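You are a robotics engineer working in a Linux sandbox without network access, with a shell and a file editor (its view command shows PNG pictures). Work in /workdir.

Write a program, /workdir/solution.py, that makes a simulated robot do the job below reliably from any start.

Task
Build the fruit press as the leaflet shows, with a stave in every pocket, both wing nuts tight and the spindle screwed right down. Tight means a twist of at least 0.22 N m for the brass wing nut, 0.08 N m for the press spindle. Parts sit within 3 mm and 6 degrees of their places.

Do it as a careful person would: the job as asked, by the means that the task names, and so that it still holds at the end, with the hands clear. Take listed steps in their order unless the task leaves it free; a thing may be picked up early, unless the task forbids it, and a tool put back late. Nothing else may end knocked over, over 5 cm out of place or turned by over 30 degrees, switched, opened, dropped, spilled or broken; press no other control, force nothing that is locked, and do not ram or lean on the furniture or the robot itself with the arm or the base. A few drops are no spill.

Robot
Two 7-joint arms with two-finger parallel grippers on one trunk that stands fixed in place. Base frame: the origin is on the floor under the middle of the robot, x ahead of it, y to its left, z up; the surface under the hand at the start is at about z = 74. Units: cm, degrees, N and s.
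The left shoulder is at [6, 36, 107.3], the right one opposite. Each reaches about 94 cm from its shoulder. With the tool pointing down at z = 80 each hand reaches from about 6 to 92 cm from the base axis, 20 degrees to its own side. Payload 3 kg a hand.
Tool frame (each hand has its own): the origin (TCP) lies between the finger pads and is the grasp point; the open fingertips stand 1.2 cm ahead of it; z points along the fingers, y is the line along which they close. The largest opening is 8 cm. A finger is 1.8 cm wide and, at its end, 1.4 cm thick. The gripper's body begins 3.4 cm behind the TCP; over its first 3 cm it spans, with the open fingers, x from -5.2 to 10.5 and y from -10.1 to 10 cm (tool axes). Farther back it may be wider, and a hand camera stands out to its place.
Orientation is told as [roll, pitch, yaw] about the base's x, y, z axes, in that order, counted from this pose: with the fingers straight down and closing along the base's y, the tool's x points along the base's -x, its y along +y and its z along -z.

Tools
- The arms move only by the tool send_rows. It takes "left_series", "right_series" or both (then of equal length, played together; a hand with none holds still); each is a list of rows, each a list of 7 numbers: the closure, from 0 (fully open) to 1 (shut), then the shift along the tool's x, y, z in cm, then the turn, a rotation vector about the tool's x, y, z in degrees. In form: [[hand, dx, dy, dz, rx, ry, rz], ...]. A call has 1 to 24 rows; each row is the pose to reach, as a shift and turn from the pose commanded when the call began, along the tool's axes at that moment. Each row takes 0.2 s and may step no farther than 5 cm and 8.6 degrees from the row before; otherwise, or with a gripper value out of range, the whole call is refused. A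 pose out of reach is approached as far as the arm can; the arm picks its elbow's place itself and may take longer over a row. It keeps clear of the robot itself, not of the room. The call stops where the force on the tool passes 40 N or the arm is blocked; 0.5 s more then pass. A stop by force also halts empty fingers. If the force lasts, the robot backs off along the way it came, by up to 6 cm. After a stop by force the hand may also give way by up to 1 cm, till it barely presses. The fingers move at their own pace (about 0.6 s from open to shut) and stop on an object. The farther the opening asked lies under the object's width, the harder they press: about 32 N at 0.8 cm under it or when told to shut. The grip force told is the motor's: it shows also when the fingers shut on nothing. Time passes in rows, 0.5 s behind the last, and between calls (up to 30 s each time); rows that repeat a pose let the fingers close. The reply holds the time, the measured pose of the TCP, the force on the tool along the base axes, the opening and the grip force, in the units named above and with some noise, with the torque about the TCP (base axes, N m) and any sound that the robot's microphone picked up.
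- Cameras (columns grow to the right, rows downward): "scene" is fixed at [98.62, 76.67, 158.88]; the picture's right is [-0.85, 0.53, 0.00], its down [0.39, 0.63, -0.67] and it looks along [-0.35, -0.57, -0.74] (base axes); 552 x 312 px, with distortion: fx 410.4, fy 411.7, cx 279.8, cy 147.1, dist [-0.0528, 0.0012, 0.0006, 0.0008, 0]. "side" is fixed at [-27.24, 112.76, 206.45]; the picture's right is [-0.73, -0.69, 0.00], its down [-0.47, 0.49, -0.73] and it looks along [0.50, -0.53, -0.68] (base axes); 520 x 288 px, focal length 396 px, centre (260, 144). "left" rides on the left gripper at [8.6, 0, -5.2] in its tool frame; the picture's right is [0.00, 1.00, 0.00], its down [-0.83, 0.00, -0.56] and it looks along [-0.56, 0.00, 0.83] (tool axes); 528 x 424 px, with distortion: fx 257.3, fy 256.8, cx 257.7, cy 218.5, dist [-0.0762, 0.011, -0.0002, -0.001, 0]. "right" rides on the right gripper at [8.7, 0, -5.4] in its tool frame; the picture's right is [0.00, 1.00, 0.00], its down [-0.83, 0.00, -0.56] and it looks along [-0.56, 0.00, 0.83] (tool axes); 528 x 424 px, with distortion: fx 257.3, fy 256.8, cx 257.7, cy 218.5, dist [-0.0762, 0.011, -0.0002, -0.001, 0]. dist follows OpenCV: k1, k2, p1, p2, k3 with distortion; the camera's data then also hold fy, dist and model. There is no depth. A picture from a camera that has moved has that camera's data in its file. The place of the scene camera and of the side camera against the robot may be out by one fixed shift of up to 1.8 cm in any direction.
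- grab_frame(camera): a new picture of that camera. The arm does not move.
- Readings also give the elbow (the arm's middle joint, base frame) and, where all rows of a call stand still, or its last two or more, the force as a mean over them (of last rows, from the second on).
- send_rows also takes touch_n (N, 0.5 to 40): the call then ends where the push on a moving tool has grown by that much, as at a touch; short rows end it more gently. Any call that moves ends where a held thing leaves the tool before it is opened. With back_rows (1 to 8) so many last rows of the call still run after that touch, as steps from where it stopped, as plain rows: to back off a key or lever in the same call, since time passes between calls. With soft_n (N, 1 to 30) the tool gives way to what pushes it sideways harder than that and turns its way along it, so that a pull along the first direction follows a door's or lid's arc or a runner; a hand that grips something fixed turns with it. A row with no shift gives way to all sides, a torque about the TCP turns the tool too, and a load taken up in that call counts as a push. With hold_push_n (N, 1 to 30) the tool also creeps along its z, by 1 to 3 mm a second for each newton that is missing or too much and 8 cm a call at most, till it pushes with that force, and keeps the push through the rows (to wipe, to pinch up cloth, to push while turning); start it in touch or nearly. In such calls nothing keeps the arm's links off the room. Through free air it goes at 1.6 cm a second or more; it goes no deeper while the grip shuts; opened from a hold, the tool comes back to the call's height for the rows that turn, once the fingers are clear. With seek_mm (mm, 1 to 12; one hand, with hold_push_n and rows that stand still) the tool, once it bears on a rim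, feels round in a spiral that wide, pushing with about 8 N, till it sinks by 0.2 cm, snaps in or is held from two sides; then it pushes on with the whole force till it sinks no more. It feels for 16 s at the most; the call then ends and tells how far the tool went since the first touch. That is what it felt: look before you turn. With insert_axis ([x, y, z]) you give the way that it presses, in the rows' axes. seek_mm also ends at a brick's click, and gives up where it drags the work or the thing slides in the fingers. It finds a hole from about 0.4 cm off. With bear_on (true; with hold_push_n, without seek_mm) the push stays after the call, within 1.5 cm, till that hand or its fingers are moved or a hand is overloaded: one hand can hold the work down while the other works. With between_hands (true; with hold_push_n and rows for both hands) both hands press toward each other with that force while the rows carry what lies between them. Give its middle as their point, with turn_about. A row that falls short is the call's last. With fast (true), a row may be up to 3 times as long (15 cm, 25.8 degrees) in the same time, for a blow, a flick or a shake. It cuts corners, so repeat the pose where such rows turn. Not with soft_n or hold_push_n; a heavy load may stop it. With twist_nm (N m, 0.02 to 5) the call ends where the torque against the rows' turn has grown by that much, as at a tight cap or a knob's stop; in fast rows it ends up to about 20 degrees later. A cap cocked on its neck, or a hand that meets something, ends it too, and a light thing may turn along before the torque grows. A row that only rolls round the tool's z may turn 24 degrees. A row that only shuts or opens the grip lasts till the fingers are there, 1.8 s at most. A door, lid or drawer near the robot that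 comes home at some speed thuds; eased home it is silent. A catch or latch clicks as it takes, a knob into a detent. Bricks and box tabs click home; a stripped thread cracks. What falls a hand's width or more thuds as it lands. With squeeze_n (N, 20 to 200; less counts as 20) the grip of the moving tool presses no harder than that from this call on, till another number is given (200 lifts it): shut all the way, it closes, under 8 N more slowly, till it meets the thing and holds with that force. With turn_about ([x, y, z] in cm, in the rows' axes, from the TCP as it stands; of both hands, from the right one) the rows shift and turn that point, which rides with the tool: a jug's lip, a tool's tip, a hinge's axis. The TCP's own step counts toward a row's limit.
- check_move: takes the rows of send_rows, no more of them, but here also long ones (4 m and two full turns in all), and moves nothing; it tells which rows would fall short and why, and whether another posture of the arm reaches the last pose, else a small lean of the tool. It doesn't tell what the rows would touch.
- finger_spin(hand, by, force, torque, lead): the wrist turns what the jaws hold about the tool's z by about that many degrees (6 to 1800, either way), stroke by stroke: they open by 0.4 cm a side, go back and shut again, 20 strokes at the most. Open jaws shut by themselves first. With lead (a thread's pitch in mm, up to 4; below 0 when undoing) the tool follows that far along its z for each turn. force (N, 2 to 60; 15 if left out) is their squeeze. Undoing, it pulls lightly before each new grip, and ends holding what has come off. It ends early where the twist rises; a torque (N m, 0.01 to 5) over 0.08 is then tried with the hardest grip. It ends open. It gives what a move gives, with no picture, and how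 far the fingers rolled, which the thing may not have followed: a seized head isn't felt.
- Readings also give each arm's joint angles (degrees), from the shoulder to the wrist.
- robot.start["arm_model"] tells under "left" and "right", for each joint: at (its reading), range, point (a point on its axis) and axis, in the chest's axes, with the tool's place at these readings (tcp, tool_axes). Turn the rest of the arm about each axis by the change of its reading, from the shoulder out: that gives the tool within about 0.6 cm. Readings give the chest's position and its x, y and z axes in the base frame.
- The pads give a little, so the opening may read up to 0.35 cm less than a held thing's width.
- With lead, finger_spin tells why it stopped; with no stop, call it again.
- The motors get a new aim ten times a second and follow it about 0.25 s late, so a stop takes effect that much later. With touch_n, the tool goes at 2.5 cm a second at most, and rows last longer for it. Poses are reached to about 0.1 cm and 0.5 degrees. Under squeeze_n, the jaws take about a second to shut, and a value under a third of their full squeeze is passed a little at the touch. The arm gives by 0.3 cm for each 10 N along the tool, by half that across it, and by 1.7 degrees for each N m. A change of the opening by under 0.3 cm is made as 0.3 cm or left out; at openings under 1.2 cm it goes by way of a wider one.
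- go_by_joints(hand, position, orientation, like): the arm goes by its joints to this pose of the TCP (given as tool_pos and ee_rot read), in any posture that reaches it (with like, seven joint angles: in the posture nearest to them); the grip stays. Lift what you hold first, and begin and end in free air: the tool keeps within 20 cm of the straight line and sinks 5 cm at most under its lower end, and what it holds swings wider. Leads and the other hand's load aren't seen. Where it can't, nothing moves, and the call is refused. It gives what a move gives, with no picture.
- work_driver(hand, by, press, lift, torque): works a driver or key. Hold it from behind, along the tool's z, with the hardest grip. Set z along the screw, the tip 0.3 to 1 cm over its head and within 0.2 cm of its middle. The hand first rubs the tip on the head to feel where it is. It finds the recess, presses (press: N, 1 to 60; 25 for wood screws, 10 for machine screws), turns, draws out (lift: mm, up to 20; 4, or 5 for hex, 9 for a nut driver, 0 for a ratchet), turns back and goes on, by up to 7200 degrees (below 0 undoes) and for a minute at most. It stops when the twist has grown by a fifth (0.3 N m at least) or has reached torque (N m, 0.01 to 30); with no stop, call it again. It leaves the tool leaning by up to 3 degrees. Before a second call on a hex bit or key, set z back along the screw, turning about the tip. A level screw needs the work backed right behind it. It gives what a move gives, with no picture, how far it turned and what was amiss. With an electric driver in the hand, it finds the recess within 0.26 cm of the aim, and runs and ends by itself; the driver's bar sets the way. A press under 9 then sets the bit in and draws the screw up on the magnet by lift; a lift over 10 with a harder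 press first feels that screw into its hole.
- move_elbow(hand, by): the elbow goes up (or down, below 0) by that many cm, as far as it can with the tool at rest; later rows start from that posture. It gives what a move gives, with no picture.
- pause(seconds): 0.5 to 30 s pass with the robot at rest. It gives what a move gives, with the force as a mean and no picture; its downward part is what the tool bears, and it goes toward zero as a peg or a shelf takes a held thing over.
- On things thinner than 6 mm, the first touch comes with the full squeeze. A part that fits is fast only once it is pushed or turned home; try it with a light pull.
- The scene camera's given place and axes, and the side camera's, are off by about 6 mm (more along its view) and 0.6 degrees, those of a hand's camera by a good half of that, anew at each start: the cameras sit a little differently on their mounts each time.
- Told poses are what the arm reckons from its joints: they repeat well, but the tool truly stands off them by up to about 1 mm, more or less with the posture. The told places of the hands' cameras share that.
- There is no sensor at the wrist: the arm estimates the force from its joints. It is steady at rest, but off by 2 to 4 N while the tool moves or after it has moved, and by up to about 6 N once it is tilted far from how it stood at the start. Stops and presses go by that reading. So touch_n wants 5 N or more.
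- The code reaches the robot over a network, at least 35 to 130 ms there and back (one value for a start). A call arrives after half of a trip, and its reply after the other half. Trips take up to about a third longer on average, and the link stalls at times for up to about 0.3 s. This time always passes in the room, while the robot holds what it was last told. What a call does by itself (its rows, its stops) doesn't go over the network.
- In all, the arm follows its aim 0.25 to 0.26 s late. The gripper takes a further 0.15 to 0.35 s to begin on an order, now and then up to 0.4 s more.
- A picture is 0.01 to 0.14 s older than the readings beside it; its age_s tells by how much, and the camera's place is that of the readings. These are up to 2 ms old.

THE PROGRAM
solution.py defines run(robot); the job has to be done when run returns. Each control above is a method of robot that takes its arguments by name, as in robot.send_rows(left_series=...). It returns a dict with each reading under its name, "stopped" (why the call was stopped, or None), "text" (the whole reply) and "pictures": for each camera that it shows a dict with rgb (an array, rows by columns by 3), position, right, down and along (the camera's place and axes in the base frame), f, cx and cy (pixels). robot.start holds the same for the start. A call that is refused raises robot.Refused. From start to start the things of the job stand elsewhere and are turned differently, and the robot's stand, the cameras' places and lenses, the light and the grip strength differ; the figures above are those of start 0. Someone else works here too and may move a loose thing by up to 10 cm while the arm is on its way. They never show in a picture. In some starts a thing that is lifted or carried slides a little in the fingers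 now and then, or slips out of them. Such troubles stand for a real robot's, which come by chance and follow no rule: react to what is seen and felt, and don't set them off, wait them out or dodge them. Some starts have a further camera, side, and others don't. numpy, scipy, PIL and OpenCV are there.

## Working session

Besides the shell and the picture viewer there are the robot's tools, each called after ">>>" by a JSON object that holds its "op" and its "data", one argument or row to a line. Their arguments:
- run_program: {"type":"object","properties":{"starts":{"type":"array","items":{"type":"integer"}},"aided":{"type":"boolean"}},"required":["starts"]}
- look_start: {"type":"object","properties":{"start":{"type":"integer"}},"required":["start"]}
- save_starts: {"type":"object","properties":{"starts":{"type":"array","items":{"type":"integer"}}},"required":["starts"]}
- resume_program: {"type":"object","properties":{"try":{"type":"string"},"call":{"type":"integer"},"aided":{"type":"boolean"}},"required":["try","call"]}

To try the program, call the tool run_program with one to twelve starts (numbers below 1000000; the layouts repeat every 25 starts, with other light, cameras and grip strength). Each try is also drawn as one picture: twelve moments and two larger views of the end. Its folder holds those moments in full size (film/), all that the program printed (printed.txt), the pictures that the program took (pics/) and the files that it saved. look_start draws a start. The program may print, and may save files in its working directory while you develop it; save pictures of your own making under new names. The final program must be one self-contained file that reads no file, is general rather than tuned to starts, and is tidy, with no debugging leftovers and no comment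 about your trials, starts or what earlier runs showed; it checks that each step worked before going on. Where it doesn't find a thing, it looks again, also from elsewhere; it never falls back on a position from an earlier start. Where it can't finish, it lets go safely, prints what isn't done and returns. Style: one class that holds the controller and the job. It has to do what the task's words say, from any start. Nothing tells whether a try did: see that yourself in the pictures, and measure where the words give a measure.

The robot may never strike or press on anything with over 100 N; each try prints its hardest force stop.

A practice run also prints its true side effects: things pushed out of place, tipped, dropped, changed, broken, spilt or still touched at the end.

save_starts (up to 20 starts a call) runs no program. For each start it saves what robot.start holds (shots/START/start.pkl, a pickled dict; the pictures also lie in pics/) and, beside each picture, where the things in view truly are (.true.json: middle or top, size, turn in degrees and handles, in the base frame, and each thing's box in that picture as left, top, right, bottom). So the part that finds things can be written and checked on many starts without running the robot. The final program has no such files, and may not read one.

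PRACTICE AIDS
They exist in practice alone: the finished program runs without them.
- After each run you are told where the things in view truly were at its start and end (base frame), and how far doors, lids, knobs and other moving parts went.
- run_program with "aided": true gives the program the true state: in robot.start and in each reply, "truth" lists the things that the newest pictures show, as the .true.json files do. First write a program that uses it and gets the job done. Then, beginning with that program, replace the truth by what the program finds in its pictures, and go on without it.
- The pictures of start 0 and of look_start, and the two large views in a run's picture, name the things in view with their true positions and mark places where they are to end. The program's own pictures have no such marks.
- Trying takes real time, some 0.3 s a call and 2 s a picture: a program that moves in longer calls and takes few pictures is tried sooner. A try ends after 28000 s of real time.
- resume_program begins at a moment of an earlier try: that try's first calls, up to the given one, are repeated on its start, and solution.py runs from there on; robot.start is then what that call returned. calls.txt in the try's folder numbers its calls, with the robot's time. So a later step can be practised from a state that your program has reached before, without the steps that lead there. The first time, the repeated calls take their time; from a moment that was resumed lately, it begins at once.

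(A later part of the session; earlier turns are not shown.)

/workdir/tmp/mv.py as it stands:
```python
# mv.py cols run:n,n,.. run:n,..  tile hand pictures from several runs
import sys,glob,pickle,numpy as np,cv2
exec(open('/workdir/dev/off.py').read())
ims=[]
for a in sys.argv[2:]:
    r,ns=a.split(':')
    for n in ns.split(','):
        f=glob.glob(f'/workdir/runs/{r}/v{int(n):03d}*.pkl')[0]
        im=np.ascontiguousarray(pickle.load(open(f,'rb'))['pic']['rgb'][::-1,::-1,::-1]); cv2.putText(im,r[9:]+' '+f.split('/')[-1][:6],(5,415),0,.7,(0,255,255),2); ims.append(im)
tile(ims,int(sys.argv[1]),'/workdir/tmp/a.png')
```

>>> {"op": "run_program", "data": {
  "starts": [13,14,15,16,17,18,19,20,21,22,23,24],
  "aided": true
}}

```text
start 13: the program ran to its end; ended at 1302 s after 768 calls; force stops 0; side effects: none; picture: runs/036_start13/film.png
truly, at the start (base frame, cm): press pan middle [65.4, 3.1, 81.7], turned 67.0 degrees; drain plate middle [86.2, -6.1, 75.3], turned 101.0 degrees; beech stave middle [62.0, 43.8, 79.0], turned -80.0 degrees; beech stave middle [63.0, 38.5, 79.0], turned -80.0 degrees; beech stave middle [63.9, 33.1, 79.0], turned -80.0 degrees; beech stave middle [64.9, 27.8, 79.0], turned -80.0 degrees; beech stave middle [66.9, 44.7, 79.0], turned -80.0 degrees; beech stave middle [67.9, 39.3, 79.0], turned -80.0 degrees; beech stave middle [68.8, 34.0, 79.0], turned -80.0 degrees; beech stave middle [69.8, 28.7, 79.0], turned -80.0 degrees; beech stave middle [71.9, 45.5, 79.0], turned -80.0 degrees; beech stave middle [72.8, 40.2, 79.0], turned -80.0 degrees; beech stave middle [73.8, 34.9, 79.0], turned -80.0 degrees; beech stave middle [74.7, 29.6, 79.0], turned -80.0 degrees; red hoop middle [83.4, -25.4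, 74.8], turned 57.0 degrees; pressure plate middle [94.1, 38.0, 76.7], turned -101.0 degrees
truly, at the end (base frame, cm): press pan middle [60.8, 1.8, 81.7], turned 82.0 degrees; drain plate middle [59.8, 1.9, 78.3], turned 153.0 degrees; beech stave middle [61.7, 6.8, 81.5], turned -23.0 degrees; beech stave middle [63.8, 5.1, 81.5], turned -53.0 degrees; beech stave middle [64.8, 2.6, 81.5], turned -82.0 degrees; beech stave middle [64.5, -0.1, 81.5], turned -113.0 degrees; beech stave middle [62.8, -2.2, 81.5], turned -143.0 degrees; beech stave middle [60.3, -3.2, 81.5], turned 7.0 degrees; beech stave middle [57.6, -2.9, 81.5], turned -23.0 degrees; beech stave middle [55.5, -1.2, 81.5], turned -53.0 degrees; beech stave middle [54.5, 1.3, 81.5], turned -83.0 degrees; beech stave middle [54.9, 4.0, 81.5], turned -113.0 degrees; beech stave middle [56.5, 6.1, 81.5], turned -142.0 degrees; beech stave middle [59.0, 7.2, 81.5], turned 7.0 degrees; red hoop middle [59.8, 2.0, 85.4], turned 82.0 degrees; pressure plate middle [59.6, 1.9, 82.3], turned -139.0 degrees
The press is built.

start 14: the program ran to its end; ended at 1318 s after 767 calls; force stops 1, the hardest at 40 N; side effects: none; picture: runs/036_start14/film.png
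truly, at the start (base frame, cm): press pan middle [83.4, 5.1, 81.7], turned -100.0 degrees; drain plate middle [82.6, 31.9, 75.3], turned 42.0 degrees; beech stave middle [59.6, 44.8, 79.0], turned -96.0 degrees; beech stave middle [59.1, 39.5, 79.0], turned -96.0 degrees; beech stave middle [58.6, 34.1, 79.0], turned -96.0 degrees; beech stave middle [58.0, 28.7, 79.0], turned -96.0 degrees; beech stave middle [64.6, 44.3, 79.0], turned -96.0 degrees; beech stave middle [64.1, 39.0, 79.0], turned -96.0 degrees; beech stave middle [63.6, 33.6, 79.0], turned -96.0 degrees; beech stave middle [63.0, 28.2, 79.0], turned -96.0 degrees; beech stave middle [69.6, 43.9, 79.0], turned -96.0 degrees; beech stave middle [69.1, 38.5, 79.0], turned -96.0 degrees; beech stave middle [68.5, 33.1, 79.0], turned -96.0 degrees; beech stave middle [68.0, 27.7, 79.0], turned -96.0 degrees; red hoop middle [83.5, -19.2, 74.8], turned 80.0 degrees; pressure plate middle [90.0, 46.7, 76.7], turned -56.0 degrees
truly, at the end (base frame, cm): press pan middle [64.9, 3.9, 81.7], turned -55.0 degrees; drain plate middle [65.9, 4.6, 78.3], turned 2.0 degrees; beech stave middle [67.7, -0.3, 81.5], turned -160.0 degrees; beech stave middle [65.0, -0.6, 81.5], turned -10.0 degrees; beech stave middle [62.5, 0.6, 81.5], turned -40.0 degrees; beech stave middle [61.0, 2.8, 81.5], turned -70.0 degrees; beech stave middle [60.8, 5.5, 81.5], turned -100.0 degrees; beech stave middle [61.9, 8.0, 81.5], turned -130.0 degrees; beech stave middle [64.1, 9.5, 81.5], turned 20.0 degrees; beech stave middle [66.8, 9.8, 81.5], turned -10.0 degrees; beech stave middle [69.3, 8.7, 81.5], turned -40.0 degrees; beech stave middle [70.8, 6.4, 81.5], turned -70.0 degrees; beech stave middle [71.1, 3.7, 81.5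], turned -100.0 degrees; beech stave middle [69.9, 1.2, 81.5], turned -130.0 degrees; red hoop middle [65.9, 4.7, 85.4], turned 125.0 degrees; pressure plate middle [66.0, 4.6, 82.3], turned -111.0 degrees
The press is built.

start 15: the program ran to its end; ended at 1283 s after 745 calls; force stops 0; side effects: none; picture: runs/036_start15/film.png
truly, at the start (base frame, cm): press pan middle [67.3, 8.0, 81.7], turned -19.0 degrees; drain plate middle [81.1, 27.9, 75.3], turned 109.0 degrees; beech stave middle [55.2, 43.4, 79.0], turned -80.0 degrees; beech stave middle [56.2, 38.1, 79.0], turned -80.0 degrees; beech stave middle [57.1, 32.8, 79.0], turned -80.0 degrees; beech stave middle [58.1, 27.5, 79.0], turned -80.0 degrees; beech stave middle [60.1, 44.3, 79.0], turned -80.0 degrees; beech stave middle [61.1, 39.0, 79.0], turned -80.0 degrees; beech stave middle [62.1, 33.7, 79.0], turned -80.0 degrees; beech stave middle [63.0, 28.3, 79.0], turned -80.0 degrees; beech stave middle [65.1, 45.2, 79.0], turned -80.0 degrees; beech stave middle [66.0, 39.9, 79.0], turned -80.0 degrees; beech stave middle [67.0, 34.5, 79.0], turned -80.0 degrees; beech stave middle [67.9, 29.2, 79.0], turned -80.0 degrees; red hoop middle [82.6, -26.5, 74.8], turned 100.0 degrees; pressure plate middle [82.3, 43.4, 76.7], turned -51.0 degrees
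truly, at the end (base frame, cm): press pan middle [63.0, 5.8, 81.7], turned -41.0 degrees; drain plate middle [63.9, 6.6, 78.3], turned 83.0 degrees; beech stave middle [66.7, 2.4, 81.5], turned -146.0 degrees; beech stave middle [64.1, 1.5, 81.5], turned 4.0 degrees; beech stave middle [61.5, 2.0, 81.5], turned -26.0 degrees; beech stave middle [59.4, 3.8, 81.5], turned -56.0 degrees; beech stave middle [58.5, 6.3, 81.5], turned -86.0 degrees; beech stave middle [59.1, 9.0, 81.5], turned -116.0 degrees; beech stave middle [60.9, 11.0, 81.5], turned -146.0 degrees; beech stave middle [63.4, 11.9, 81.5], turned 4.0 degrees; beech stave middle [66.1, 11.4, 81.5], turned -26.0 degrees; beech stave middle [68.1, 9.6, 81.5], turned -56.0 degrees; beech stave middle [69.0, 7.1, 81.5], turned -86.0 degrees; beech stave middle [68.5, 4.4, 81.5], turned -116.0 degrees; red hoop middle [63.8, 6.7, 85.4], turned 139.0 degrees; pressure plate middle [63.8, 6.7, 82.3], turned -93.0 degrees
Trouble: the first nut slipped out of the fingers.
Trouble: the second nut slipped out of the fingers.
Trouble: the spindle is not seen in the fingers.
The press is built.

start 16: the program ran to its end; ended at 1293 s after 753 calls; force stops 0; side effects: none; picture: runs/036_start16/film.png
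truly, at the start (base frame, cm): press pan middle [63.9, -3.8, 81.7], turned 122.0 degrees; drain plate middle [85.9, 3.7, 75.3], turned -42.0 degrees; beech stave middle [62.4, 35.1, 79.0], turned -89.0 degrees; beech stave middle [62.5, 29.7, 79.0], turned -89.0 degrees; beech stave middle [62.6, 24.3, 79.0], turned -89.0 degrees; beech stave middle [62.7, 18.9, 79.0], turned -89.0 degrees; beech stave middle [67.4, 35.2, 79.0], turned -89.0 degrees; beech stave middle [67.5, 29.8, 79.0], turned -89.0 degrees; beech stave middle [67.6, 24.4, 79.0], turned -89.0 degrees; beech stave middle [67.7, 19.0, 79.0], turned -89.0 degrees; beech stave middle [72.4, 35.3, 79.0], turned -89.0 degrees; beech stave middle [72.5, 29.9, 79.0], turned -89.0 degrees; beech stave middle [72.6, 24.5, 79.0], turned -89.0 degrees; beech stave middle [72.7, 19.1, 79.0], turned -89.0 degrees; red hoop middle [79.5, -32.9, 74.8], turned -79.0 degrees; pressure plate middle [85.2, 28.1, 76.7], turned 49.0 degrees
truly, at the end (base frame, cm): press pan middle [63.9, -3.8, 81.7], turned 122.0 degrees; drain plate middle [63.0, -4.4, 78.3], turned 172.0 degrees; beech stave middle [61.4, 0.6, 81.5], turned -163.0 degrees; beech stave middle [64.1, 0.7, 81.5], turned -13.0 degrees; beech stave middle [66.5, -0.6, 81.5], turned -43.0 degrees; beech stave middle [67.9, -2.9, 81.5], turned -73.0 degrees; beech stave middle [68.1, -5.6, 81.5], turned -103.0 degrees; beech stave middle [66.8, -8.0, 81.5], turned -133.0 degrees; beech stave middle [64.5, -9.5, 81.5], turned -163.0 degrees; beech stave middle [61.8, -9.5, 81.5], turned -13.0 degrees; beech stave middle [59.4, -8.3, 81.5], turned -43.0 degrees; beech stave middle [57.9, -6.0, 81.5], turned -73.0 degrees; beech stave middle [57.8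, -3.2, 81.5], turned -103.0 degrees; beech stave middle [59.1, -0.9, 81.5], turned -133.0 degrees; red hoop middle [62.9, -4.5, 85.4], turned 122.0 degrees; pressure plate middle [63.0, -4.4, 82.3], turned -5.0 degrees
Trouble: the hoop slipped out of the fingers.
The press is built.

start 17: the program ran to its end; ended at 1259 s after 731 calls; force stops 0; side effects: none; picture: runs/036_start17/film.png
truly, at the start (base frame, cm): press pan middle [74.6, 12.9, 81.7], turned 172.0 degrees; drain plate middle [83.5, 32.6, 75.3], turned 130.0 degrees; beech stave middle [54.6, 49.1, 79.0], turned -94.0 degrees; beech stave middle [54.2, 43.7, 79.0], turned -94.0 degrees; beech stave middle [53.8, 38.3, 79.0], turned -94.0 degrees; beech stave middle [53.3, 32.9, 79.0], turned -94.0 degrees; beech stave middle [59.6, 48.7, 79.0], turned -94.0 degrees; beech stave middle [59.2, 43.3, 79.0], turned -94.0 degrees; beech stave middle [58.7, 37.9, 79.0], turned -94.0 degrees; beech stave middle [58.3, 32.6, 79.0], turned -94.0 degrees; beech stave middle [64.6, 48.3, 79.0], turned -94.0 degrees; beech stave middle [64.2, 42.9, 79.0], turned -94.0 degrees; beech stave middle [63.7, 37.5, 79.0], turned -94.0 degrees; beech stave middle [63.3, 32.2, 79.0], turned -94.0 degrees; red hoop middle [74.9, -14.6, 74.8], turned -53.0 degrees; pressure plate middle [80.9, 46.5, 76.7], turned -76.0 degrees
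truly, at the end (base frame, cm): press pan middle [66.1, 10.7, 81.7], turned 133.0 degrees; drain plate middle [65.3, 9.8, 78.3], turned 84.0 degrees; beech stave middle [62.8, 14.5, 81.5], turned -152.0 degrees; beech stave middle [65.4, 15.1, 81.5], turned -2.0 degrees; beech stave middle [68.0, 14.3, 81.5], turned -32.0 degrees; beech stave middle [69.8, 12.3, 81.5], turned -62.0 degrees; beech stave middle [70.5, 9.7, 81.5], turned -92.0 degrees; beech stave middle [69.7, 7.1, 81.5], turned -122.0 degrees; beech stave middle [67.7, 5.2, 81.5], turned -151.0 degrees; beech stave middle [65.1, 4.6, 81.5], turned -2.0 degrees; beech stave middle [62.5, 5.4, 81.5], turned -32.0 degrees; beech stave middle [60.7, 7.4, 81.5], turned -62.0 degrees; beech stave middle [60.0, 10.0, 81.5], turned -92.0 degrees; beech stave middle [60.8, 12.6, 81.5], turned -122.0 degrees; red hoop middle [65.4, 9.9, 85.4], turned 133.0 degrees; pressure plate middle [65.2, 9.9, 82.3], turned -123.0 degrees
The press is built.

start 18: the program ran to its end; ended at 268 s after 176 calls; force stops 1, the hardest at 40 N; side effects: none; picture: runs/036_start18/film.png
truly, at the start (base frame, cm): press pan middle [68.0, -4.0, 81.7], turned 67.0 degrees; drain plate middle [83.8, 18.4, 75.3], turned 91.0 degrees; beech stave middle [59.5, 37.6, 79.0], turned -84.0 degrees; beech stave middle [60.0, 32.2, 79.0], turned -84.0 degrees; beech stave middle [60.6, 26.8, 79.0], turned -84.0 degrees; beech stave middle [61.2, 21.4, 79.0], turned -84.0 degrees; beech stave middle [64.5, 38.1, 79.0], turned -84.0 degrees; beech stave middle [65.0, 32.7, 79.0], turned -84.0 degrees; beech stave middle [65.6, 27.3, 79.0], turned -84.0 degrees; beech stave middle [66.1, 22.0, 79.0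], turned -84.0 degrees; beech stave middle [69.4, 38.6, 79.0], turned -84.0 degrees; beech stave middle [70.0, 33.2, 79.0], turned -84.0 degrees; beech stave middle [70.5, 27.8, 79.0], turned -84.0 degrees; beech stave middle [71.1, 22.5, 79.0], turned -84.0 degrees; red hoop middle [84.7, -30.1, 74.8], turned -173.0 degrees; pressure plate middle [88.4, 35.9, 76.7], turned -3.0 degrees
truly, at the end (base frame, cm): press pan middle [63.6, -3.9, 81.7], turned 68.0 degrees; drain plate middle [83.8, 18.4, 75.3], turned 91.0 degrees; beech stave middle [59.5, 37.6, 79.0], turned -84.0 degrees; beech stave middle [60.0, 32.2, 79.0], turned -84.0 degrees; beech stave middle [60.6, 26.8, 79.0], turned -84.0 degrees; beech stave middle [61.2, 21.4, 79.0], turned -84.0 degrees; beech stave middle [64.5, 38.1, 79.0], turned -84.0 degrees; beech stave middle [65.0, 32.7, 79.0], turned -84.0 degrees; beech stave middle [65.6, 27.3, 79.0], turned -84.0 degrees; beech stave middle [66.1, 22.0, 79.0], turned -84.0 degrees; beech stave middle [69.4, 38.6, 79.0], turned -84.0 degrees; beech stave middle [70.0, 33.2, 79.0], turned -84.0 degrees; beech stave middle [70.5, 27.8, 79.0], turned -84.0 degrees; beech stave middle [71.1, 22.5, 79.0], turned -84.0 degrees; red hoop middle [84.7, -30.1, 74.8], turned -173.0 degrees; pressure plate middle [88.4, 35.9, 76.7], turned -3.0 degrees
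Trouble: the hand met something above the spindle.
Trouble: the hand met something above the spindle.
Trouble: the hand met something above the spindle.
Trouble: the hand met something above the spindle.
Trouble: the hand met something above the spindle.
Trouble: the hand met something above the spindle.
Trouble: the hand met something above the spindle.
Trouble: the hand met something above the spindle.
Trouble: the hand met something above the spindle.
Not done: drain, stave 1, stave 2, stave 3, stave 4, stave 5, stave 6, stave 7, stave 8, stave 9, stave 10, stave 11, stave 12, hoop, plate, beam, fir

start 19: the program ran to its end; ended at 1354 s after 807 calls; force stops 0; side effects: none; picture: runs/036_start19/film.png
truly, at the start (base frame, cm): press pan middle [77.2, 8.5, 81.7], turned 1.0 degrees; drain plate middle [79.1, 26.3, 75.3], turned 113.0 degrees; beech stave middle [55.1, 40.0, 79.0], turned -94.0 degrees; beech stave middle [54.7, 34.6, 79.0], turned -94.0 degrees; beech stave middle [54.3, 29.2, 79.0], turned -94.0 degrees; beech stave middle [53.9, 23.9, 79.0], turned -94.0 degrees; beech stave middle [60.1, 39.7, 79.0], turned -94.0 degrees; beech stave middle [59.7, 34.3, 79.0], turned -94.0 degrees; beech stave middle [59.3, 28.9, 79.0], turned -94.0 degrees; beech stave middle [58.9, 23.5, 79.0], turned -94.0 degrees; beech stave middle [65.0, 39.3, 79.0], turned -94.0 degrees; beech stave middle [64.7, 33.9, 79.0], turned -94.0 degrees; beech stave middle [64.3, 28.5, 79.0], turned -94.0 degrees; beech stave middle [63.9, 23.1, 79.0], turned -94.0 degrees; red hoop middle [90.8, -29.4, 74.8], turned 92.0 degrees; pressure plate middle [74.1, 45.1, 76.7], turned 99.0 degrees
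truly, at the end (base frame, cm): press pan middle [62.3, 3.3, 81.7], turned -35.0 degrees; drain plate middle [63.0, 4.3, 78.3], turned 93.0 degrees; beech stave middle [66.3, 0.3, 81.5], turned -140.0 degrees; beech stave middle [63.9, -0.8, 81.5], turned 10.0 degrees; beech stave middle [61.2, -0.6, 81.5], turned -20.0 degrees; beech stave middle [58.9, 0.9, 81.5], turned -50.0 degrees; beech stave middle [57.8, 3.4, 81.5], turned -80.0 degrees; beech stave middle [58.0, 6.2, 81.5], turned -110.0 degrees; beech stave middle [59.6, 8.4, 81.5], turned -140.0 degrees; beech stave middle [62.1, 9.5, 81.5], turned 10.0 degrees; beech stave middle [64.8, 9.2, 81.5], turned -20.0 degrees; beech stave middle [67.0, 7.6, 81.5], turned -50.0 degrees; beech stave middle [68.2, 5.2, 81.5], turned -80.0 degrees; beech stave middle [67.9, 2.5, 81.5], turned -111.0 degrees; red hoop middle [63.0, 4.2, 85.4], turned -35.0 degrees; pressure plate middle [63.0, 4.3, 82.3], turned 50.0 degrees
Trouble: the spindle slipped out of the fingers.
Trouble: the fingers missed the plate.
The press is built.

start 20: the program ran to its end; ended at 1323 s after 763 calls; force stops 1, the hardest at 40 N; side effects: none; picture: runs/036_start20/film.png
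truly, at the start (base frame, cm): press pan middle [68.8, 6.7, 81.7], turned 63.0 degrees; drain plate middle [90.0, 14.7, 75.3], turned 16.0 degrees; beech stave middle [59.8, 44.6, 79.0], turned -90.0 degrees; beech stave middle [59.8, 39.2, 79.0], turned -90.0 degrees; beech stave middle [59.8, 33.8, 79.0], turned -90.0 degrees; beech stave middle [59.7, 28.4, 79.0], turned -90.0 degrees; beech stave middle [64.8, 44.6, 79.0], turned -90.0 degrees; beech stave middle [64.8, 39.2, 79.0], turned -90.0 degrees; beech stave middle [64.8, 33.8, 79.0], turned -90.0 degrees; beech stave middle [64.7, 28.4, 79.0], turned -90.0 degrees; beech stave middle [69.8, 44.6, 79.0], turned -90.0 degrees; beech stave middle [69.8, 39.2, 79.0], turned -90.0 degrees; beech stave middle [69.8, 33.8, 79.0], turned -90.0 degrees; beech stave middle [69.7, 28.4, 79.0], turned -90.0 degrees; red hoop middle [83.3, -19.8, 74.8], turned -109.0 degrees; pressure plate middle [92.0, 30.5, 76.7], turned -50.0 degrees
truly, at the end (base frame, cm): press pan middle [66.1, 4.9, 81.7], turned 114.0 degrees; drain plate middle [65.0, 4.4, 78.3], turned -49.0 degrees; beech stave middle [64.2, 9.6, 81.5], turned 9.0 degrees; beech stave middle [66.9, 9.2, 81.5], turned -21.0 degrees; beech stave middle [69.1, 7.7, 81.5], turned -51.0 degrees; beech stave middle [70.2, 5.2, 81.5], turned -81.0 degrees; beech stave middle [70.0, 2.5, 81.5], turned -111.0 degrees; beech stave middle [68.4, 0.3, 81.5], turned -141.0 degrees; beech stave middle [65.9, -0.8, 81.5], turned 9.0 degrees; beech stave middle [63.2, -0.5, 81.5], turned -21.0 degrees; beech stave middle [61.0, 1.1, 81.5], turned -51.0 degrees; beech stave middle [59.9, 3.6, 81.5], turned -81.0 degrees; beech stave middle [60.2, 6.3, 81.5],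 turned -111.0 degrees; beech stave middle [61.7, 8.4, 81.5], turned -141.0 degrees; red hoop middle [65.2, 4.4, 85.4], turned -66.0 degrees; pressure plate middle [65.0, 4.4, 82.3], turned -116.0 degrees
Trouble: the hand met something above the spindle.
The press is built.

start 21: the program ran to its end; ended at 1390 s after 831 calls; force stops 1, the hardest at 40 N; side effects: none; picture: runs/036_start21/film.png
truly, at the start (base frame, cm): press pan middle [76.1, -4.4, 81.7], turned -127.0 degrees; drain plate middle [79.0, 21.5, 75.3], turned -173.0 degrees; beech stave middle [58.3, 33.6, 79.0], turned -83.0 degrees; beech stave middle [58.9, 28.2, 79.0], turned -83.0 degrees; beech stave middle [59.6, 22.9, 79.0], turned -83.0 degrees; beech stave middle [60.2, 17.5, 79.0], turned -83.0 degrees; beech stave middle [63.2, 34.2, 79.0], turned -83.0 degrees; beech stave middle [63.9, 28.8, 79.0], turned -83.0 degrees; beech stave middle [64.5, 23.5, 79.0], turned -83.0 degrees; beech stave middle [65.2, 18.1, 79.0], turned -83.0 degrees; beech stave middle [68.2, 34.8, 79.0], turned -83.0 degrees; beech stave middle [68.8, 29.4, 79.0], turned -83.0 degrees; beech stave middle [69.5, 24.1, 79.0], turned -83.0 degrees; beech stave middle [70.1, 18.7, 79.0], turned -83.0 degrees; red hoop middle [84.2, -33.7, 74.8], turned -109.0 degrees; pressure plate middle [81.9, 32.7, 76.7], turned 91.0 degrees
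truly, at the end (base frame, cm): press pan middle [61.6, -4.0, 81.7], turned -104.0 degrees; drain plate middle [62.8, -4.4, 78.3], turned -93.0 degrees; beech stave middle [60.2, -8.9, 81.5], turned -30.0 degrees; beech stave middle [58.4, -6.9, 81.5], turned -59.0 degrees; beech stave middle [57.6, -4.4, 81.5], turned -89.0 degrees; beech stave middle [58.3, -1.8, 81.5], turned -119.0 degrees; beech stave middle [60.1, 0.1, 81.5], turned -149.0 degrees; beech stave middle [62.7, 0.9, 81.5], turned 1.0 degrees; beech stave middle [65.3, 0.3, 81.5], turned -29.0 degrees; beech stave middle [67.3, -1.6, 81.5], turned -59.0 degrees; beech stave middle [68.0, -4.2, 81.5], turned -89.0 degrees; beech stave middle [67.3, -6.8, 81.5], turned -119.0 degrees; beech stave middle [65.5, -8.8, 81.5], turned -149.0 degrees; beech stave middle [62.9, -9.6, 81.5], turned 1.0 degrees; red hoop middle [63.1, -4.4, 85.5], turned 77.0 degrees; pressure plate middle [63.0, -4.3, 82.3], turned 75.0 degrees
Trouble: the fingers missed the spindle.
Trouble: the beam is not where it was seen.
Trouble: the pan is not where it was seen.
The press is built.

start 22: the program ran to its end; ended at 1355 s after 793 calls; force stops 0; side effects: none; picture: runs/036_start22/film.png
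truly, at the start (base frame, cm): press pan middle [65.1, 16.5, 81.7], turned 5.0 degrees; drain plate middle [85.5, 21.5, 75.3], turned 15.0 degrees; beech stave middle [51.5, 52.9, 79.0], turned -90.0 degrees; beech stave middle [51.5, 47.5, 79.0], turned -90.0 degrees; beech stave middle [51.5, 42.1, 79.0], turned -90.0 degrees; beech stave middle [51.5, 36.7, 79.0], turned -90.0 degrees; beech stave middle [56.5, 52.9, 79.0], turned -90.0 degrees; beech stave middle [56.5, 47.5, 79.0], turned -90.0 degrees; beech stave middle [56.5, 42.1, 79.0], turned -90.0 degrees; beech stave middle [56.5, 36.7, 79.0], turned -90.0 degrees; beech stave middle [61.5, 52.9, 79.0], turned -90.0 degrees; beech stave middle [61.5, 47.5, 79.0], turned -90.0 degrees; beech stave middle [61.5, 42.1, 79.0], turned -90.0 degrees; beech stave middle [61.5, 36.7, 79.0], turned -90.0 degrees; red hoop middle [74.8, -12.9, 74.8], turned 169.0 degrees; pressure plate middle [82.0, 35.9, 76.7], turned 29.0 degrees
truly, at the end (base frame, cm): press pan middle [59.2, 12.5, 81.7], turned -45.0 degrees; drain plate middle [60.1, 13.3, 78.3], turned -46.0 degrees; beech stave middle [62.6, 8.8, 81.5], turned -150.0 degrees; beech stave middle [60.0, 8.1, 81.5], turned 0.0 degrees; beech stave middle [57.4, 8.8, 81.5], turned -30.0 degrees; beech stave middle [55.5, 10.7, 81.5], turned -60.0 degrees; beech stave middle [54.8, 13.3, 81.5], turned -90.0 degrees; beech stave middle [55.5, 15.9, 81.5], turned -120.0 degrees; beech stave middle [57.4, 17.9, 81.5], turned -150.0 degrees; beech stave middle [60.1, 18.5, 81.5], turned 0.0 degrees; beech stave middle [62.7, 17.8, 81.5], turned -30.0 degrees; beech stave middle [64.6, 15.9, 81.5], turned -60.0 degrees; beech stave middle [65.3, 13.3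, 81.5], turned -90.0 degrees; beech stave middle [64.6, 10.6, 81.5], turned -120.0 degrees; red hoop middle [60.1, 13.4, 85.4], turned -45.0 degrees; pressure plate middle [59.9, 13.3, 82.3], turned -16.0 degrees
The press is built.

start 23: the program ran to its end; ended at 1250 s after 757 calls; force stops 0; side effects: none; picture: runs/036_start23/film.png
truly, at the start (base frame, cm): press pan middle [70.7, 3.3, 81.7], turned 115.0 degrees; drain plate middle [50.9, 7.4, 75.3], turned -99.0 degrees; beech stave middle [50.5, 43.1, 79.0], turned -76.0 degrees; beech stave middle [51.8, 37.9, 79.0], turned -76.0 degrees; beech stave middle [53.1, 32.7, 79.0], turned -76.0 degrees; beech stave middle [54.4, 27.4, 79.0], turned -76.0 degrees; beech stave middle [55.3, 44.4, 79.0], turned -76.0 degrees; beech stave middle [56.7, 39.1, 79.0], turned -76.0 degrees; beech stave middle [58.0, 33.9, 79.0], turned -76.0 degrees; beech stave middle [59.3, 28.6, 79.0], turned -76.0 degrees; beech stave middle [60.2, 45.6, 79.0], turned -76.0 degrees; beech stave middle [61.5, 40.3, 79.0], turned -76.0 degrees; beech stave middle [62.8, 35.1, 79.0], turned -76.0 degrees; beech stave middle [64.1, 29.9, 79.0], turned -76.0 degrees; red hoop middle [73.8, -27.3, 74.8], turned -58.0 degrees; pressure plate middle [80.9, 33.0, 76.7], turned 68.0 degrees
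truly, at the end (base frame, cm): press pan middle [68.7, 2.9, 81.7], turned 115.0 degrees; drain plate middle [67.8, 2.4, 78.3], turned -88.0 degrees; beech stave middle [66.7, 7.5, 81.5], turned 10.0 degrees; beech stave middle [69.4, 7.2, 81.5], turned -20.0 degrees; beech stave middle [71.5, 5.7, 81.5], turned -50.0 degrees; beech stave middle [72.7, 3.3, 81.5], turned -80.0 degrees; beech stave middle [72.5, 0.7, 81.5], turned -110.0 degrees; beech stave middle [71.0, -1.6, 81.5], turned -139.0 degrees; beech stave middle [68.6, -2.7, 81.5], turned 10.0 degrees; beech stave middle [65.9, -2.5, 81.5], turned -19.0 degrees; beech stave middle [63.7, -1.0, 81.5], turned -50.0 degrees; beech stave middle [62.5, 1.5, 81.5], turned -80.0 degrees; beech stave middle [62.7, 4.2, 81.5], turned -110.0 degrees; beech stave middle [64.3, 6.4, 81.5], turned -139.0 degrees; red hoop middle [67.3, 2.2, 85.5], turned 115.0 degrees; pressure plate middle [67.7, 2.4, 82.3], turned 18.0 degrees
The press is built.

start 24: the program ran to its end; ended at 1267 s after 750 calls; force stops 0; side effects: none; picture: runs/036_start24/film.png
truly, at the start (base frame, cm): press pan middle [78.9, 5.5, 81.7], turned 119.0 degrees; drain plate middle [79.6, 34.0, 75.3], turned -22.0 degrees; beech stave middle [58.1, 42.9, 79.0], turned -83.0 degrees; beech stave middle [58.7, 37.6, 79.0], turned -83.0 degrees; beech stave middle [59.4, 32.2, 79.0], turned -83.0 degrees; beech stave middle [60.1, 26.9, 79.0], turned -83.0 degrees; beech stave middle [63.0, 43.6, 79.0], turned -83.0 degrees; beech stave middle [63.7, 38.2, 79.0], turned -83.0 degrees; beech stave middle [64.4, 32.9, 79.0], turned -83.0 degrees; beech stave middle [65.0, 27.5, 79.0], turned -83.0 degrees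; beech stave middle [68.0, 44.2, 79.0], turned -83.0 degrees; beech stave middle [68.7, 38.8, 79.0], turned -83.0 degrees; beech stave middle [69.3, 33.5, 79.0], turned -83.0 degrees; beech stave middle [70.0, 28.1, 79.0], turned -83.0 degrees; red hoop middle [86.9, -20.7, 74.8], turned -87.0 degrees; pressure plate middle [83.0, 48.7, 76.7], turned 80.0 degrees
truly, at the end (base frame, cm): press pan middle [67.4, 4.2, 81.7], turned 121.0 degrees; drain plate middle [66.4, 3.6, 78.3], turned 39.0 degrees; beech stave middle [64.9, 8.7, 81.5], turned 15.0 degrees; beech stave middle [67.7, 8.7, 81.5], turned -14.0 degrees; beech stave middle [70.0, 7.3, 81.5], turned -44.0 degrees; beech stave middle [71.4, 5.0, 81.5], turned -74.0 degrees; beech stave middle [71.4, 2.3, 81.5], turned -104.0 degrees; beech stave middle [70.0, 0.0, 81.5], turned -134.0 degrees; beech stave middle [67.7, -1.4, 81.5], turned -164.0 degrees; beech stave middle [65.1, -1.4, 81.5], turned -14.0 degrees; beech stave middle [62.7, -0.1, 81.5], turned -44.0 degrees; beech stave middle [61.3, 2.2, 81.5], turned -74.0 degrees; beech stave middle [61.3, 4.9, 81.5], turned -104.0 degrees; beech stave middle [62.6, 7.3, 81.5], turned -134.0 degrees; red hoop middle [66.3, 3.7, 85.4], turned -59.0 degrees; pressure plate middle [66.4, 3.6, 82.3], turned 21.0 degrees
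Trouble: the hoop slipped out of the fingers.
The press is built.
```

```bash
cd /workdir; cp -r src tmp/src_036; grep -n -B7 -A2 "Trouble" runs/036_start18/log.txt | cut -c1-260 | head -50; echo; grep -n "!!" runs/036_start{14,18,20,21}/log.txt | grep -v "twist" | cut -c1-330 | head -30
```

```text
35-     v34 fit share 0.72 moved [-0.05  0.02 -0.02] [7.69 1.17 0.31] 
36-     v34 fit share 0.81 moved [-0.04  0.03 -0.03] [8.92 1.45 0.47] 
37-     v34 fit share 0.77 moved [-0.04  0.03 -0.03] [ 0.41 -0.54  0.44] 
38-     v34 fit share 0.77 moved [-0.04  0.03 -0.03] [ 0.4  -0.54  0.44] 
39-     v34 fit share 0.51 moved [-0.09  0.02  0.  ] [-1.27 -0.55  0.25] 
40-     v34 fit share 0.77 moved [-0.04  0.03 -0.03] [-8.14 -2.54  0.39] 
41-    lower left 1.23 err [-0.01  0.04] [ 0.12 -0.07  0.06] c126 t204.4 r [ 56.29 -28.31  76.85  13.52  12.1 ] F[0.2, 1.6, 1.7] M[-0.16, 0.17, 0.09] gap 3.77 stop
42:Trouble: the hand met something above the spindle.
43-     v35 fit share 0.57 moved [ 0.04 -0.18  0.02] [-1.01 -0.58 -0.12] 
44-     v35 fit share 0.58 moved [ 0.03 -0.18  0.03] [-1.29 -0.62 -0.1 ] 
45-     v35 fit share 0.69 moved [ 0.06 -0.18  0.01] [ 7.36  1.21 -0.2 ] 
46-     v35 fit share 0.84 moved [ 0.1  -0.16 -0.02] [9.72 1.45 0.23] 
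47-     v35 fit share 0.81 moved [ 0.09 -0.16 -0.01] [ 0.94 -0.64  0.04] 
48-     v35 fit share 0.83 moved [ 0.1  -0.16 -0.02] [ 1.06 -0.63  0.17] 
49-    lower left 1.22 err [0.03 0.12] [ 0.12 -0.07 -0.09] c132 t211.7 r [ 56.43 -28.39  76.84  13.52  12.1 ] F[0.5, 1.8, 2.4] M[-0.28, 0.13, 0.14] gap 3.84 stop
50:Trouble: the hand met something above the spindle.
51-     v36 fit share 0.53 moved [-0.03 -0.05  0.02] [-0.56 -0.52 -0.45] 
52-     v36 fit share 0.52 moved [-0.03 -0.05  0.02] [-0.39 -0.41 -0.44] 
53-     v36 fit share 0.56 moved [-0.03 -0.04  0.02] [ 0.89 -0.13 -0.4 ] 
54-     v36 fit share 0.80 moved [ 0.03 -0.03 -0.02] [ 9.3   1.41 -0.2 ] 
55-     v36 fit share 0.80 moved [ 0.03 -0.03 -0.02] [ 0.79 -0.66 -0.21] 
56-     v36 fit share 0.80 moved [ 0.03 -0.03 -0.02] [ 0.74 -0.66 -0.23] 
57-    lower left 1.22 err [0.01 0.03] [-0.12  0.07  0.03] c138 t219.3 r [ 56.44 -28.51  76.84  13.38  11.9 ] F[-3.1, 2.5, 0.9] M[-0.3, -0.32, 0.07] gap 3.76 stop
58:Trouble: the hand met something above the spindle.
59-     v37 fit share 0.71 moved [-0.07  0.17  0.01] [ 6.61  1.06 -0.27] 
60-     v37 fit share 0.82 moved [-0.02  0.18 -0.03] [9.1  1.42 0.11] 
61-     v37 fit share 0.80 moved [-0.02  0.18 -0.03] [ 0.65 -0.6   0.07] 
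62-     v37 fit share 0.78 moved [-0.02  0.18 -0.03] [ 0.59 -0.61  0.06] 
63-     v37 fit share 0.73 moved [-0.03  0.18 -0.02] [-6.9  -2.5  -0.03] 
64-     v37 fit share 0.78 moved [-0.02  0.18 -0.03] [-7.92 -2.66  0.  ] 
65-    lower left 1.22 err [-0.01  0.03] [ 0.07 -0.29  0.1 ] c144 t226.7 r [ 56.4  -28.33  76.84  13.5   12.3 ] F[1.3, 1.1, 1.6] M[-0.07, 0.16, 0.13] gap 3.83 stop
66:Trouble: the hand met something above the spindle.
67-     v38 fit share 0.61 moved [ 0.   -0.21  0.03] [ 0.49 -0.25 -0.29] 
68-     v38 fit share 0.60 moved [ 0.   -0.2   0.02] [ 0.05 -0.34 -0.22] 
69-     v38 fit share 0.79 moved [ 0.03 -0.2   0.  ] [ 8.    1.25 -0.23] 
70-     v38 fit share 0.82 moved [ 0.06 -0.19 -0.02] [9.63 1.45 0.02] 
71-     v38 fit share 0.82 moved [ 0.06 -0.19 -0.02] [ 0.89 -0.62 -0.13] 
72-     v38 fit share 0.82 moved [ 0.06 -0.19 -0.02] [ 1.03 -0.61 -0.03] 
73-    lower left 1.20 err [ 0. -0.] [-0.33  0.13  0.09] c150 t234.6 r [ 56.47 -28.55  76.82  13.44  11.8 ] F[-0.5, -0.4, 1.2] M[0.0, 0.09, 0.16] gap 3.83 stop
74:Trouble: the hand met something above the spindle.
75-     v39 fit share 0.59 moved [-0.01 -0.02  0.02] [-0.01 -0.29 -0.61] 
76-     v39 fit share 0.57 moved [ 0.01 -0.01  0.02] [-0.8  -0.67 -0.4 ] 
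77-     v39 fit share 0.57 moved [ 0.02 -0.    0.01] [-0.35 -0.61 -0.33] 
78-     v39 fit share 0.82 moved [ 0.08  0.01 -0.04] [ 9.63  1.43 -0.18] 
79-     v39 fit share 0.82 moved [ 0.08  0.01 -0.04] [ 0.98 -0.62 -0.23] 
80-     v39 fit share 0.82 moved [ 0.08  0.01 -0.04] [ 0.98 -0.62 -0.23] 
81-    lower left 1.23 err [0.   0.07] [ 0.07 -0.29 -0.21] c156 t241.8 r [ 56.55 -28.46  76.85  12.9   12.3 ] F[0.4, 3.6, 0.5] M[-0.32, 0.14, 0.16] gap 3.83 stop
82:Trouble: the hand met something above the spindle.
83-     v40 fit share 0.59 moved [-0.07 -0.06  0.01] [-0.07 -0.33 -0.44] 
84-     v40 fit share 0.58 moved [-0.06 -0.06  0.01] [-0.09 -0.4  -0.4 ] 

runs/036_start14/log.txt:16:      !! 40 send_rows ['stopped in row 7 (left hand): the force on the tool passed its limit at 40 N (the readings are from after the stop); the commanded pose is now the measured one']
runs/036_start14/log.txt:304:      !! 574 send_rows ['stopped in row 8 (right hand): the torque grew by the amount asked; the commanded pose is now the measured one']
runs/036_start14/log.txt:327:      !! 615 send_rows ['stopped in row 18 (right hand): the torque grew by the amount asked; the commanded pose is now the measured one']
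runs/036_start14/log.txt:349:      !! 670 send_rows ['stopped in row 8 (right hand): the torque grew by the amount asked; the commanded pose is now the measured one']
runs/036_start14/log.txt:391:      !! 760 send_rows ['stopped in row 18 (right hand): the torque grew by the amount asked; the commanded pose is now the measured one']
runs/036_start18/log.txt:97:      !! 168 send_rows ['stopped in row 6 (right hand): the force on the tool passed its limit at 40 N (the readings are from after the stop); the commanded pose is now the measured one']
runs/036_start20/log.txt:51:      !! 160 send_rows ['stopped in row 1 (right hand): the force on the tool passed its limit at 40 N (the readings are from after the stop); the commanded pose is now the measured one']
runs/036_start20/log.txt:306:      !! 568 send_rows ['stopped in row 16 (right hand): the torque grew by the amount asked; the commanded pose is now the measured one']
runs/036_start20/log.txt:343:      !! 648 send_rows ['stopped in row 17 (right hand): the torque grew by the amount asked; the commanded pose is now the measured one']
runs/036_start20/log.txt:371:      !! 696 send_rows ['stopped in row 8 (right hand): the torque grew by the amount asked; the commanded pose is now the measured one']
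runs/036_start20/log.txt:393:      !! 759 send_rows ['stopped in row 15 (right hand): the torque grew by the amount asked; the commanded pose is now the measured one']
runs/036_start21/log.txt:288:      !! 515 send_rows ['stopped in row 6 (right hand): the torque grew by the amount asked; the commanded pose is now the measured one']
runs/036_start21/log.txt:306:      !! 561 send_rows ['stopped in row 6 (right hand): the torque grew by the amount asked; the commanded pose is now the measured one']
runs/036_start21/log.txt:318:      !! 591 send_rows ['stopped in row 18 (right hand): the torque grew by the amount asked; the commanded pose is now the measured one']
runs/036_start21/log.txt:339:      !! 630 send_rows ['stopped in row 4 (right hand): the torque grew by the amount asked; the commanded pose is now the measured one']
runs/036_start21/log.txt:365:      !! 695 send_rows ['stopped in row 4 (right hand): the force on the tool passed its limit at 40 N (the readings are from after the stop); the commanded pose is now the measured one']
runs/036_start21/log.txt:373:      !! 718 send_rows ['stopped in row 7 (right hand): the torque grew by the amount asked; the commanded pose is now the measured one']
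runs/036_start21/log.txt:425:      !! 827 send_rows ['stopped in row 18 (right hand): the torque grew by the amount asked; the commanded pose is now the measured one']
```

```bash
cd /workdir && python3 tmp/mv.py 3 036_start18:32,33,34 036_start20:33,34,35 2>&1 | tail -3; grep -v "fit share" runs/036_start18/log.txt | sed -n 1,14p | cut -c1-200; grep -v "fit share" runs/036_start20/log.txt | sed -n 1,26p | cut -c1-200; grep -n "fit share" runs/036_start20/log.txt | sed -n 28,50p | cut -c1-90
```

```text
===== survey () c 0 t 0.0 v 0
== STATE survey after call 30
===== prepare_pan () c 30 t 45.6 v 9
    pan True [  66.47   -3.42   74.   -113.14    0.  ]
    lower left 0.03 err [0.02 0.01] [-0.06 -0.13 -0.06] c39 t61.0 l [ 66.49  -3.41  78.68 -68.2    0.14] F[-0.6, -1.5, -0.2] M[0.2, -0.08, 0.11] gap 3.16
    pan True [  62.47   -3.45   74.   -111.18    0.  ]
    pan True [  62.45   -3.56   74.   -111.89    0.  ]
    pan True [  62.47   -3.48   74.   -111.73    0.  ]
== STATE prepare_pan after call 121
===== lay_out () c 121 t 196.4 v 33
    lower left 1.23 err [-0.01  0.04] [ 0.12 -0.07  0.06] c126 t204.4 r [ 56.29 -28.31  76.85  13.52  12.1 ] F[0.2, 1.6, 1.7] M[-0.16, 0.17, 0.09] gap 3.77 stop
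Trouble: the hand met something above the spindle.
    lower left 1.22 err [0.03 0.12] [ 0.12 -0.07 -0.09] c132 t211.7 r [ 56.43 -28.39  76.84  13.52  12.1 ] F[0.5, 1.8, 2.4] M[-0.28, 0.13, 0.14] gap 3.84 stop
Trouble: the hand met something above the spindle.
===== survey () c 0 t 0.0 v 0
== STATE survey after call 30
===== prepare_pan () c 30 t 46.6 v 9
    pan True [  67.75    7.26   74.   -116.97    0.  ]
    lower left 0.03 err [ 0.02 -0.04] [-0.06 -0.13 -0.33] c40 t62.5 l [ 67.77   7.22  78.68 -72.3    0.14] F[2.1, -2.5, -0.6] M[0.21, 0.34, 0.14] gap 3.17
    pan True [ 65.31   5.83  74.   -76.56   0.  ]
    pan True [ 65.37   5.8   74.   -76.52   0.  ]
    lower left -0.04 err [0.02 0.05] [0.   0.   0.02] c61 t98.9 l [ 65.39   5.85  78.61 -31.5    0.  ] F[0.7, -1.4, -0.7] M[0.1, -0.01, 0.02] gap 3.17
    pan True [ 65.13   4.4   74.   -66.19   0.  ]
    pan True [ 65.08   4.45  74.   -65.87   0.  ]
    pan True [ 65.05   4.4   74.   -65.96   0.  ]
== STATE prepare_pan after call 141
===== lay_out () c 141 t 226.3 v 37
    lower left 0.00 err [ 0.01 -0.02] [ 0.01  0.1  -0.25] c147 t236.2 r [  69.59  -23.74   75.45 -185.7     0.1 ] F[0.4, -1.3, -0.8] M[0.31, 0.08, 0.27] gap 3.2
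  took first nut cost 0.6 at [  69.58  -23.72   74.   -185.45    0.  ] c150 t239.5 r [  69.6   -23.78   77.97 -185.2     0.  ] F[-0.3, 0.0, -1.3] M[0.12, 0.13, -0.04] gap 1.58
    lower left 0.80 err [0.05 0.06] [-0.1   0.01 -0.25] c152 t244.2 r [  73.04  -28.47   75.44 -185.7     0.  ] F[-0.9, -1.0, -0.3] M[0.18, -0.08, 0.41] gap 1.58 stop
      !! 160 send_rows ['stopped in row 1 (right hand): the force on the tool passed its limit at 40 N (the readings are from after the stop); the commanded pose is now the measured one']
    lower left 3.62 err [-0.09  0.04] [0.25 0.16 0.4 ] c161 t259.5 r [ 58.84 -24.16  79.25 -56.7   40.3 ] F[-0.1, -0.4, -2.6] M[0.19, 0.19, 0.15] gap 4.36 stop
Trouble: the hand met something above the spindle.
    lower left 0.02 err [0.   0.01] [ 0.    0.18 -0.08] c167 t266.6 r [ 58.94 -24.19  75.65 -57.57  40.1 ] F[1.1, 0.3, -1.8] M[0.01, 0.04, 0.47] gap 4.36
  took spindle cost 2.3 at [ 56.68 -20.66  75.2   32.51  90.  ] c170 t270.4 r [ 58.89 -24.17  78.14 -57.51  40.1 ] F[-1.6, 0.9, -2.9] M[0.02, 0.01, -0.07] gap 2.31
    hold [ 3.   -0.02  3.05] [-40.04  40.34 -83.67]
    lower left -0.03 err [-0.01  0.03] [0.07 0.05 0.13] c177 t284.0 r [ 62.76 -17.59  80.79  73.97  51.5 ] F[1.1, 0.1, -2.6] M[0.23, 0.12, 0.39] gap 2.31
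== STATE lay_out after call 186
===== fit_part ('drain',) c 186 t 298.6 v 43
    lower left 0.05 err [-0.04 -0.02] [-0.05 -0.19  0.2 ] c194 t318.5 l [  89.11   14.98   76.8  -194.8    26.2 ] F[1.6, -2.0, -1.9] M[0.28, 0.12, 0.0] gap 5.61
41:     v38 fit share 0.94 moved [ 0.02 -0.03  0.  ] [0.   0.   0.25] 
45:     v39 fit share 0.84 moved [ 0.01 -0.02 -0.01] [ 4.37 -7.35 -0.04] 
46:     v39 fit share 0.77 moved [ 0.01 -0.02 -0.01] [ 3.88 -6.62 -0.39] 
47:     v39 fit share 0.87 moved [ 0.01 -0.02 -0.01] [-0.36  0.01 -0.01] 
48:     v39 fit share 0.77 moved [ 0.01 -0.02 -0.01] [-0.69  0.46 -0.23] 
49:     v39 fit share 0.87 moved [ 0.01 -0.02 -0.01] [-5.09  7.33  0.04] 
50:     v39 fit share 0.84 moved [ 0.01 -0.02 -0.02] [-5.26  7.53 -0.06] 
54:     v40 fit share 0.79 moved [-0.   -0.   -0.01] [ 3.76 -6.57 -0.37] 
55:     v40 fit share 0.77 moved [-0.   -0.01 -0.02] [ 3.65 -6.47 -0.43] 
56:     v40 fit share 0.79 moved [-0.   -0.   -0.01] [-0.96  0.75 -0.34] 
57:     v40 fit share 0.79 moved [-0.   -0.   -0.01] [-1.    0.82 -0.37] 
58:     v40 fit share 0.79 moved [-0.   -0.   -0.01] [-5.65  8.03 -0.29] 
59:     v40 fit share 0.79 moved [-0.   -0.   -0.01] [-5.66  8.06 -0.3 ] 
62:     v41 fit share 0.88 moved [ 0.01  0.05 -0.03] [-1.56  0.19  0.05] 
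63:     v41 fit share 0.88 moved [ 0.01  0.05 -0.03] [-1.55  0.19  0.05] 
65:     v41 fit share 0.71 moved [-0.05 -0.1   0.  ] [ 0.    0.   -0.66] 
67:     v43 fit share 0.47 moved [ 0.25  0.06 -0.07] [-0.41 -5.32 -2.65] 
68:     v43 fit share 0.64 moved [ 0.31  0.24 -0.07] [-4.63  1.37  3.45] 
69:     v43 fit share 0.40 moved [ 0.08 -0.05  0.07] [0.52 0.44 5.77] 
70:     v43 fit share 0.82 moved [ 0.36  0.52 -0.06] [3.6  0.41 0.72] 
71:     v43 fit share 0.46 moved [ 0.12 -0.01  0.1 ] [2.55 1.38 0.05] 
72:     v43 fit share 0.57 moved [ 0.27  0.01 -0.12] [-11.05   2.59  -1.55] 
75:     v44 fit share 0.92 moved [0.02 0.01 0.  ] [0. 0. 0.] 
```

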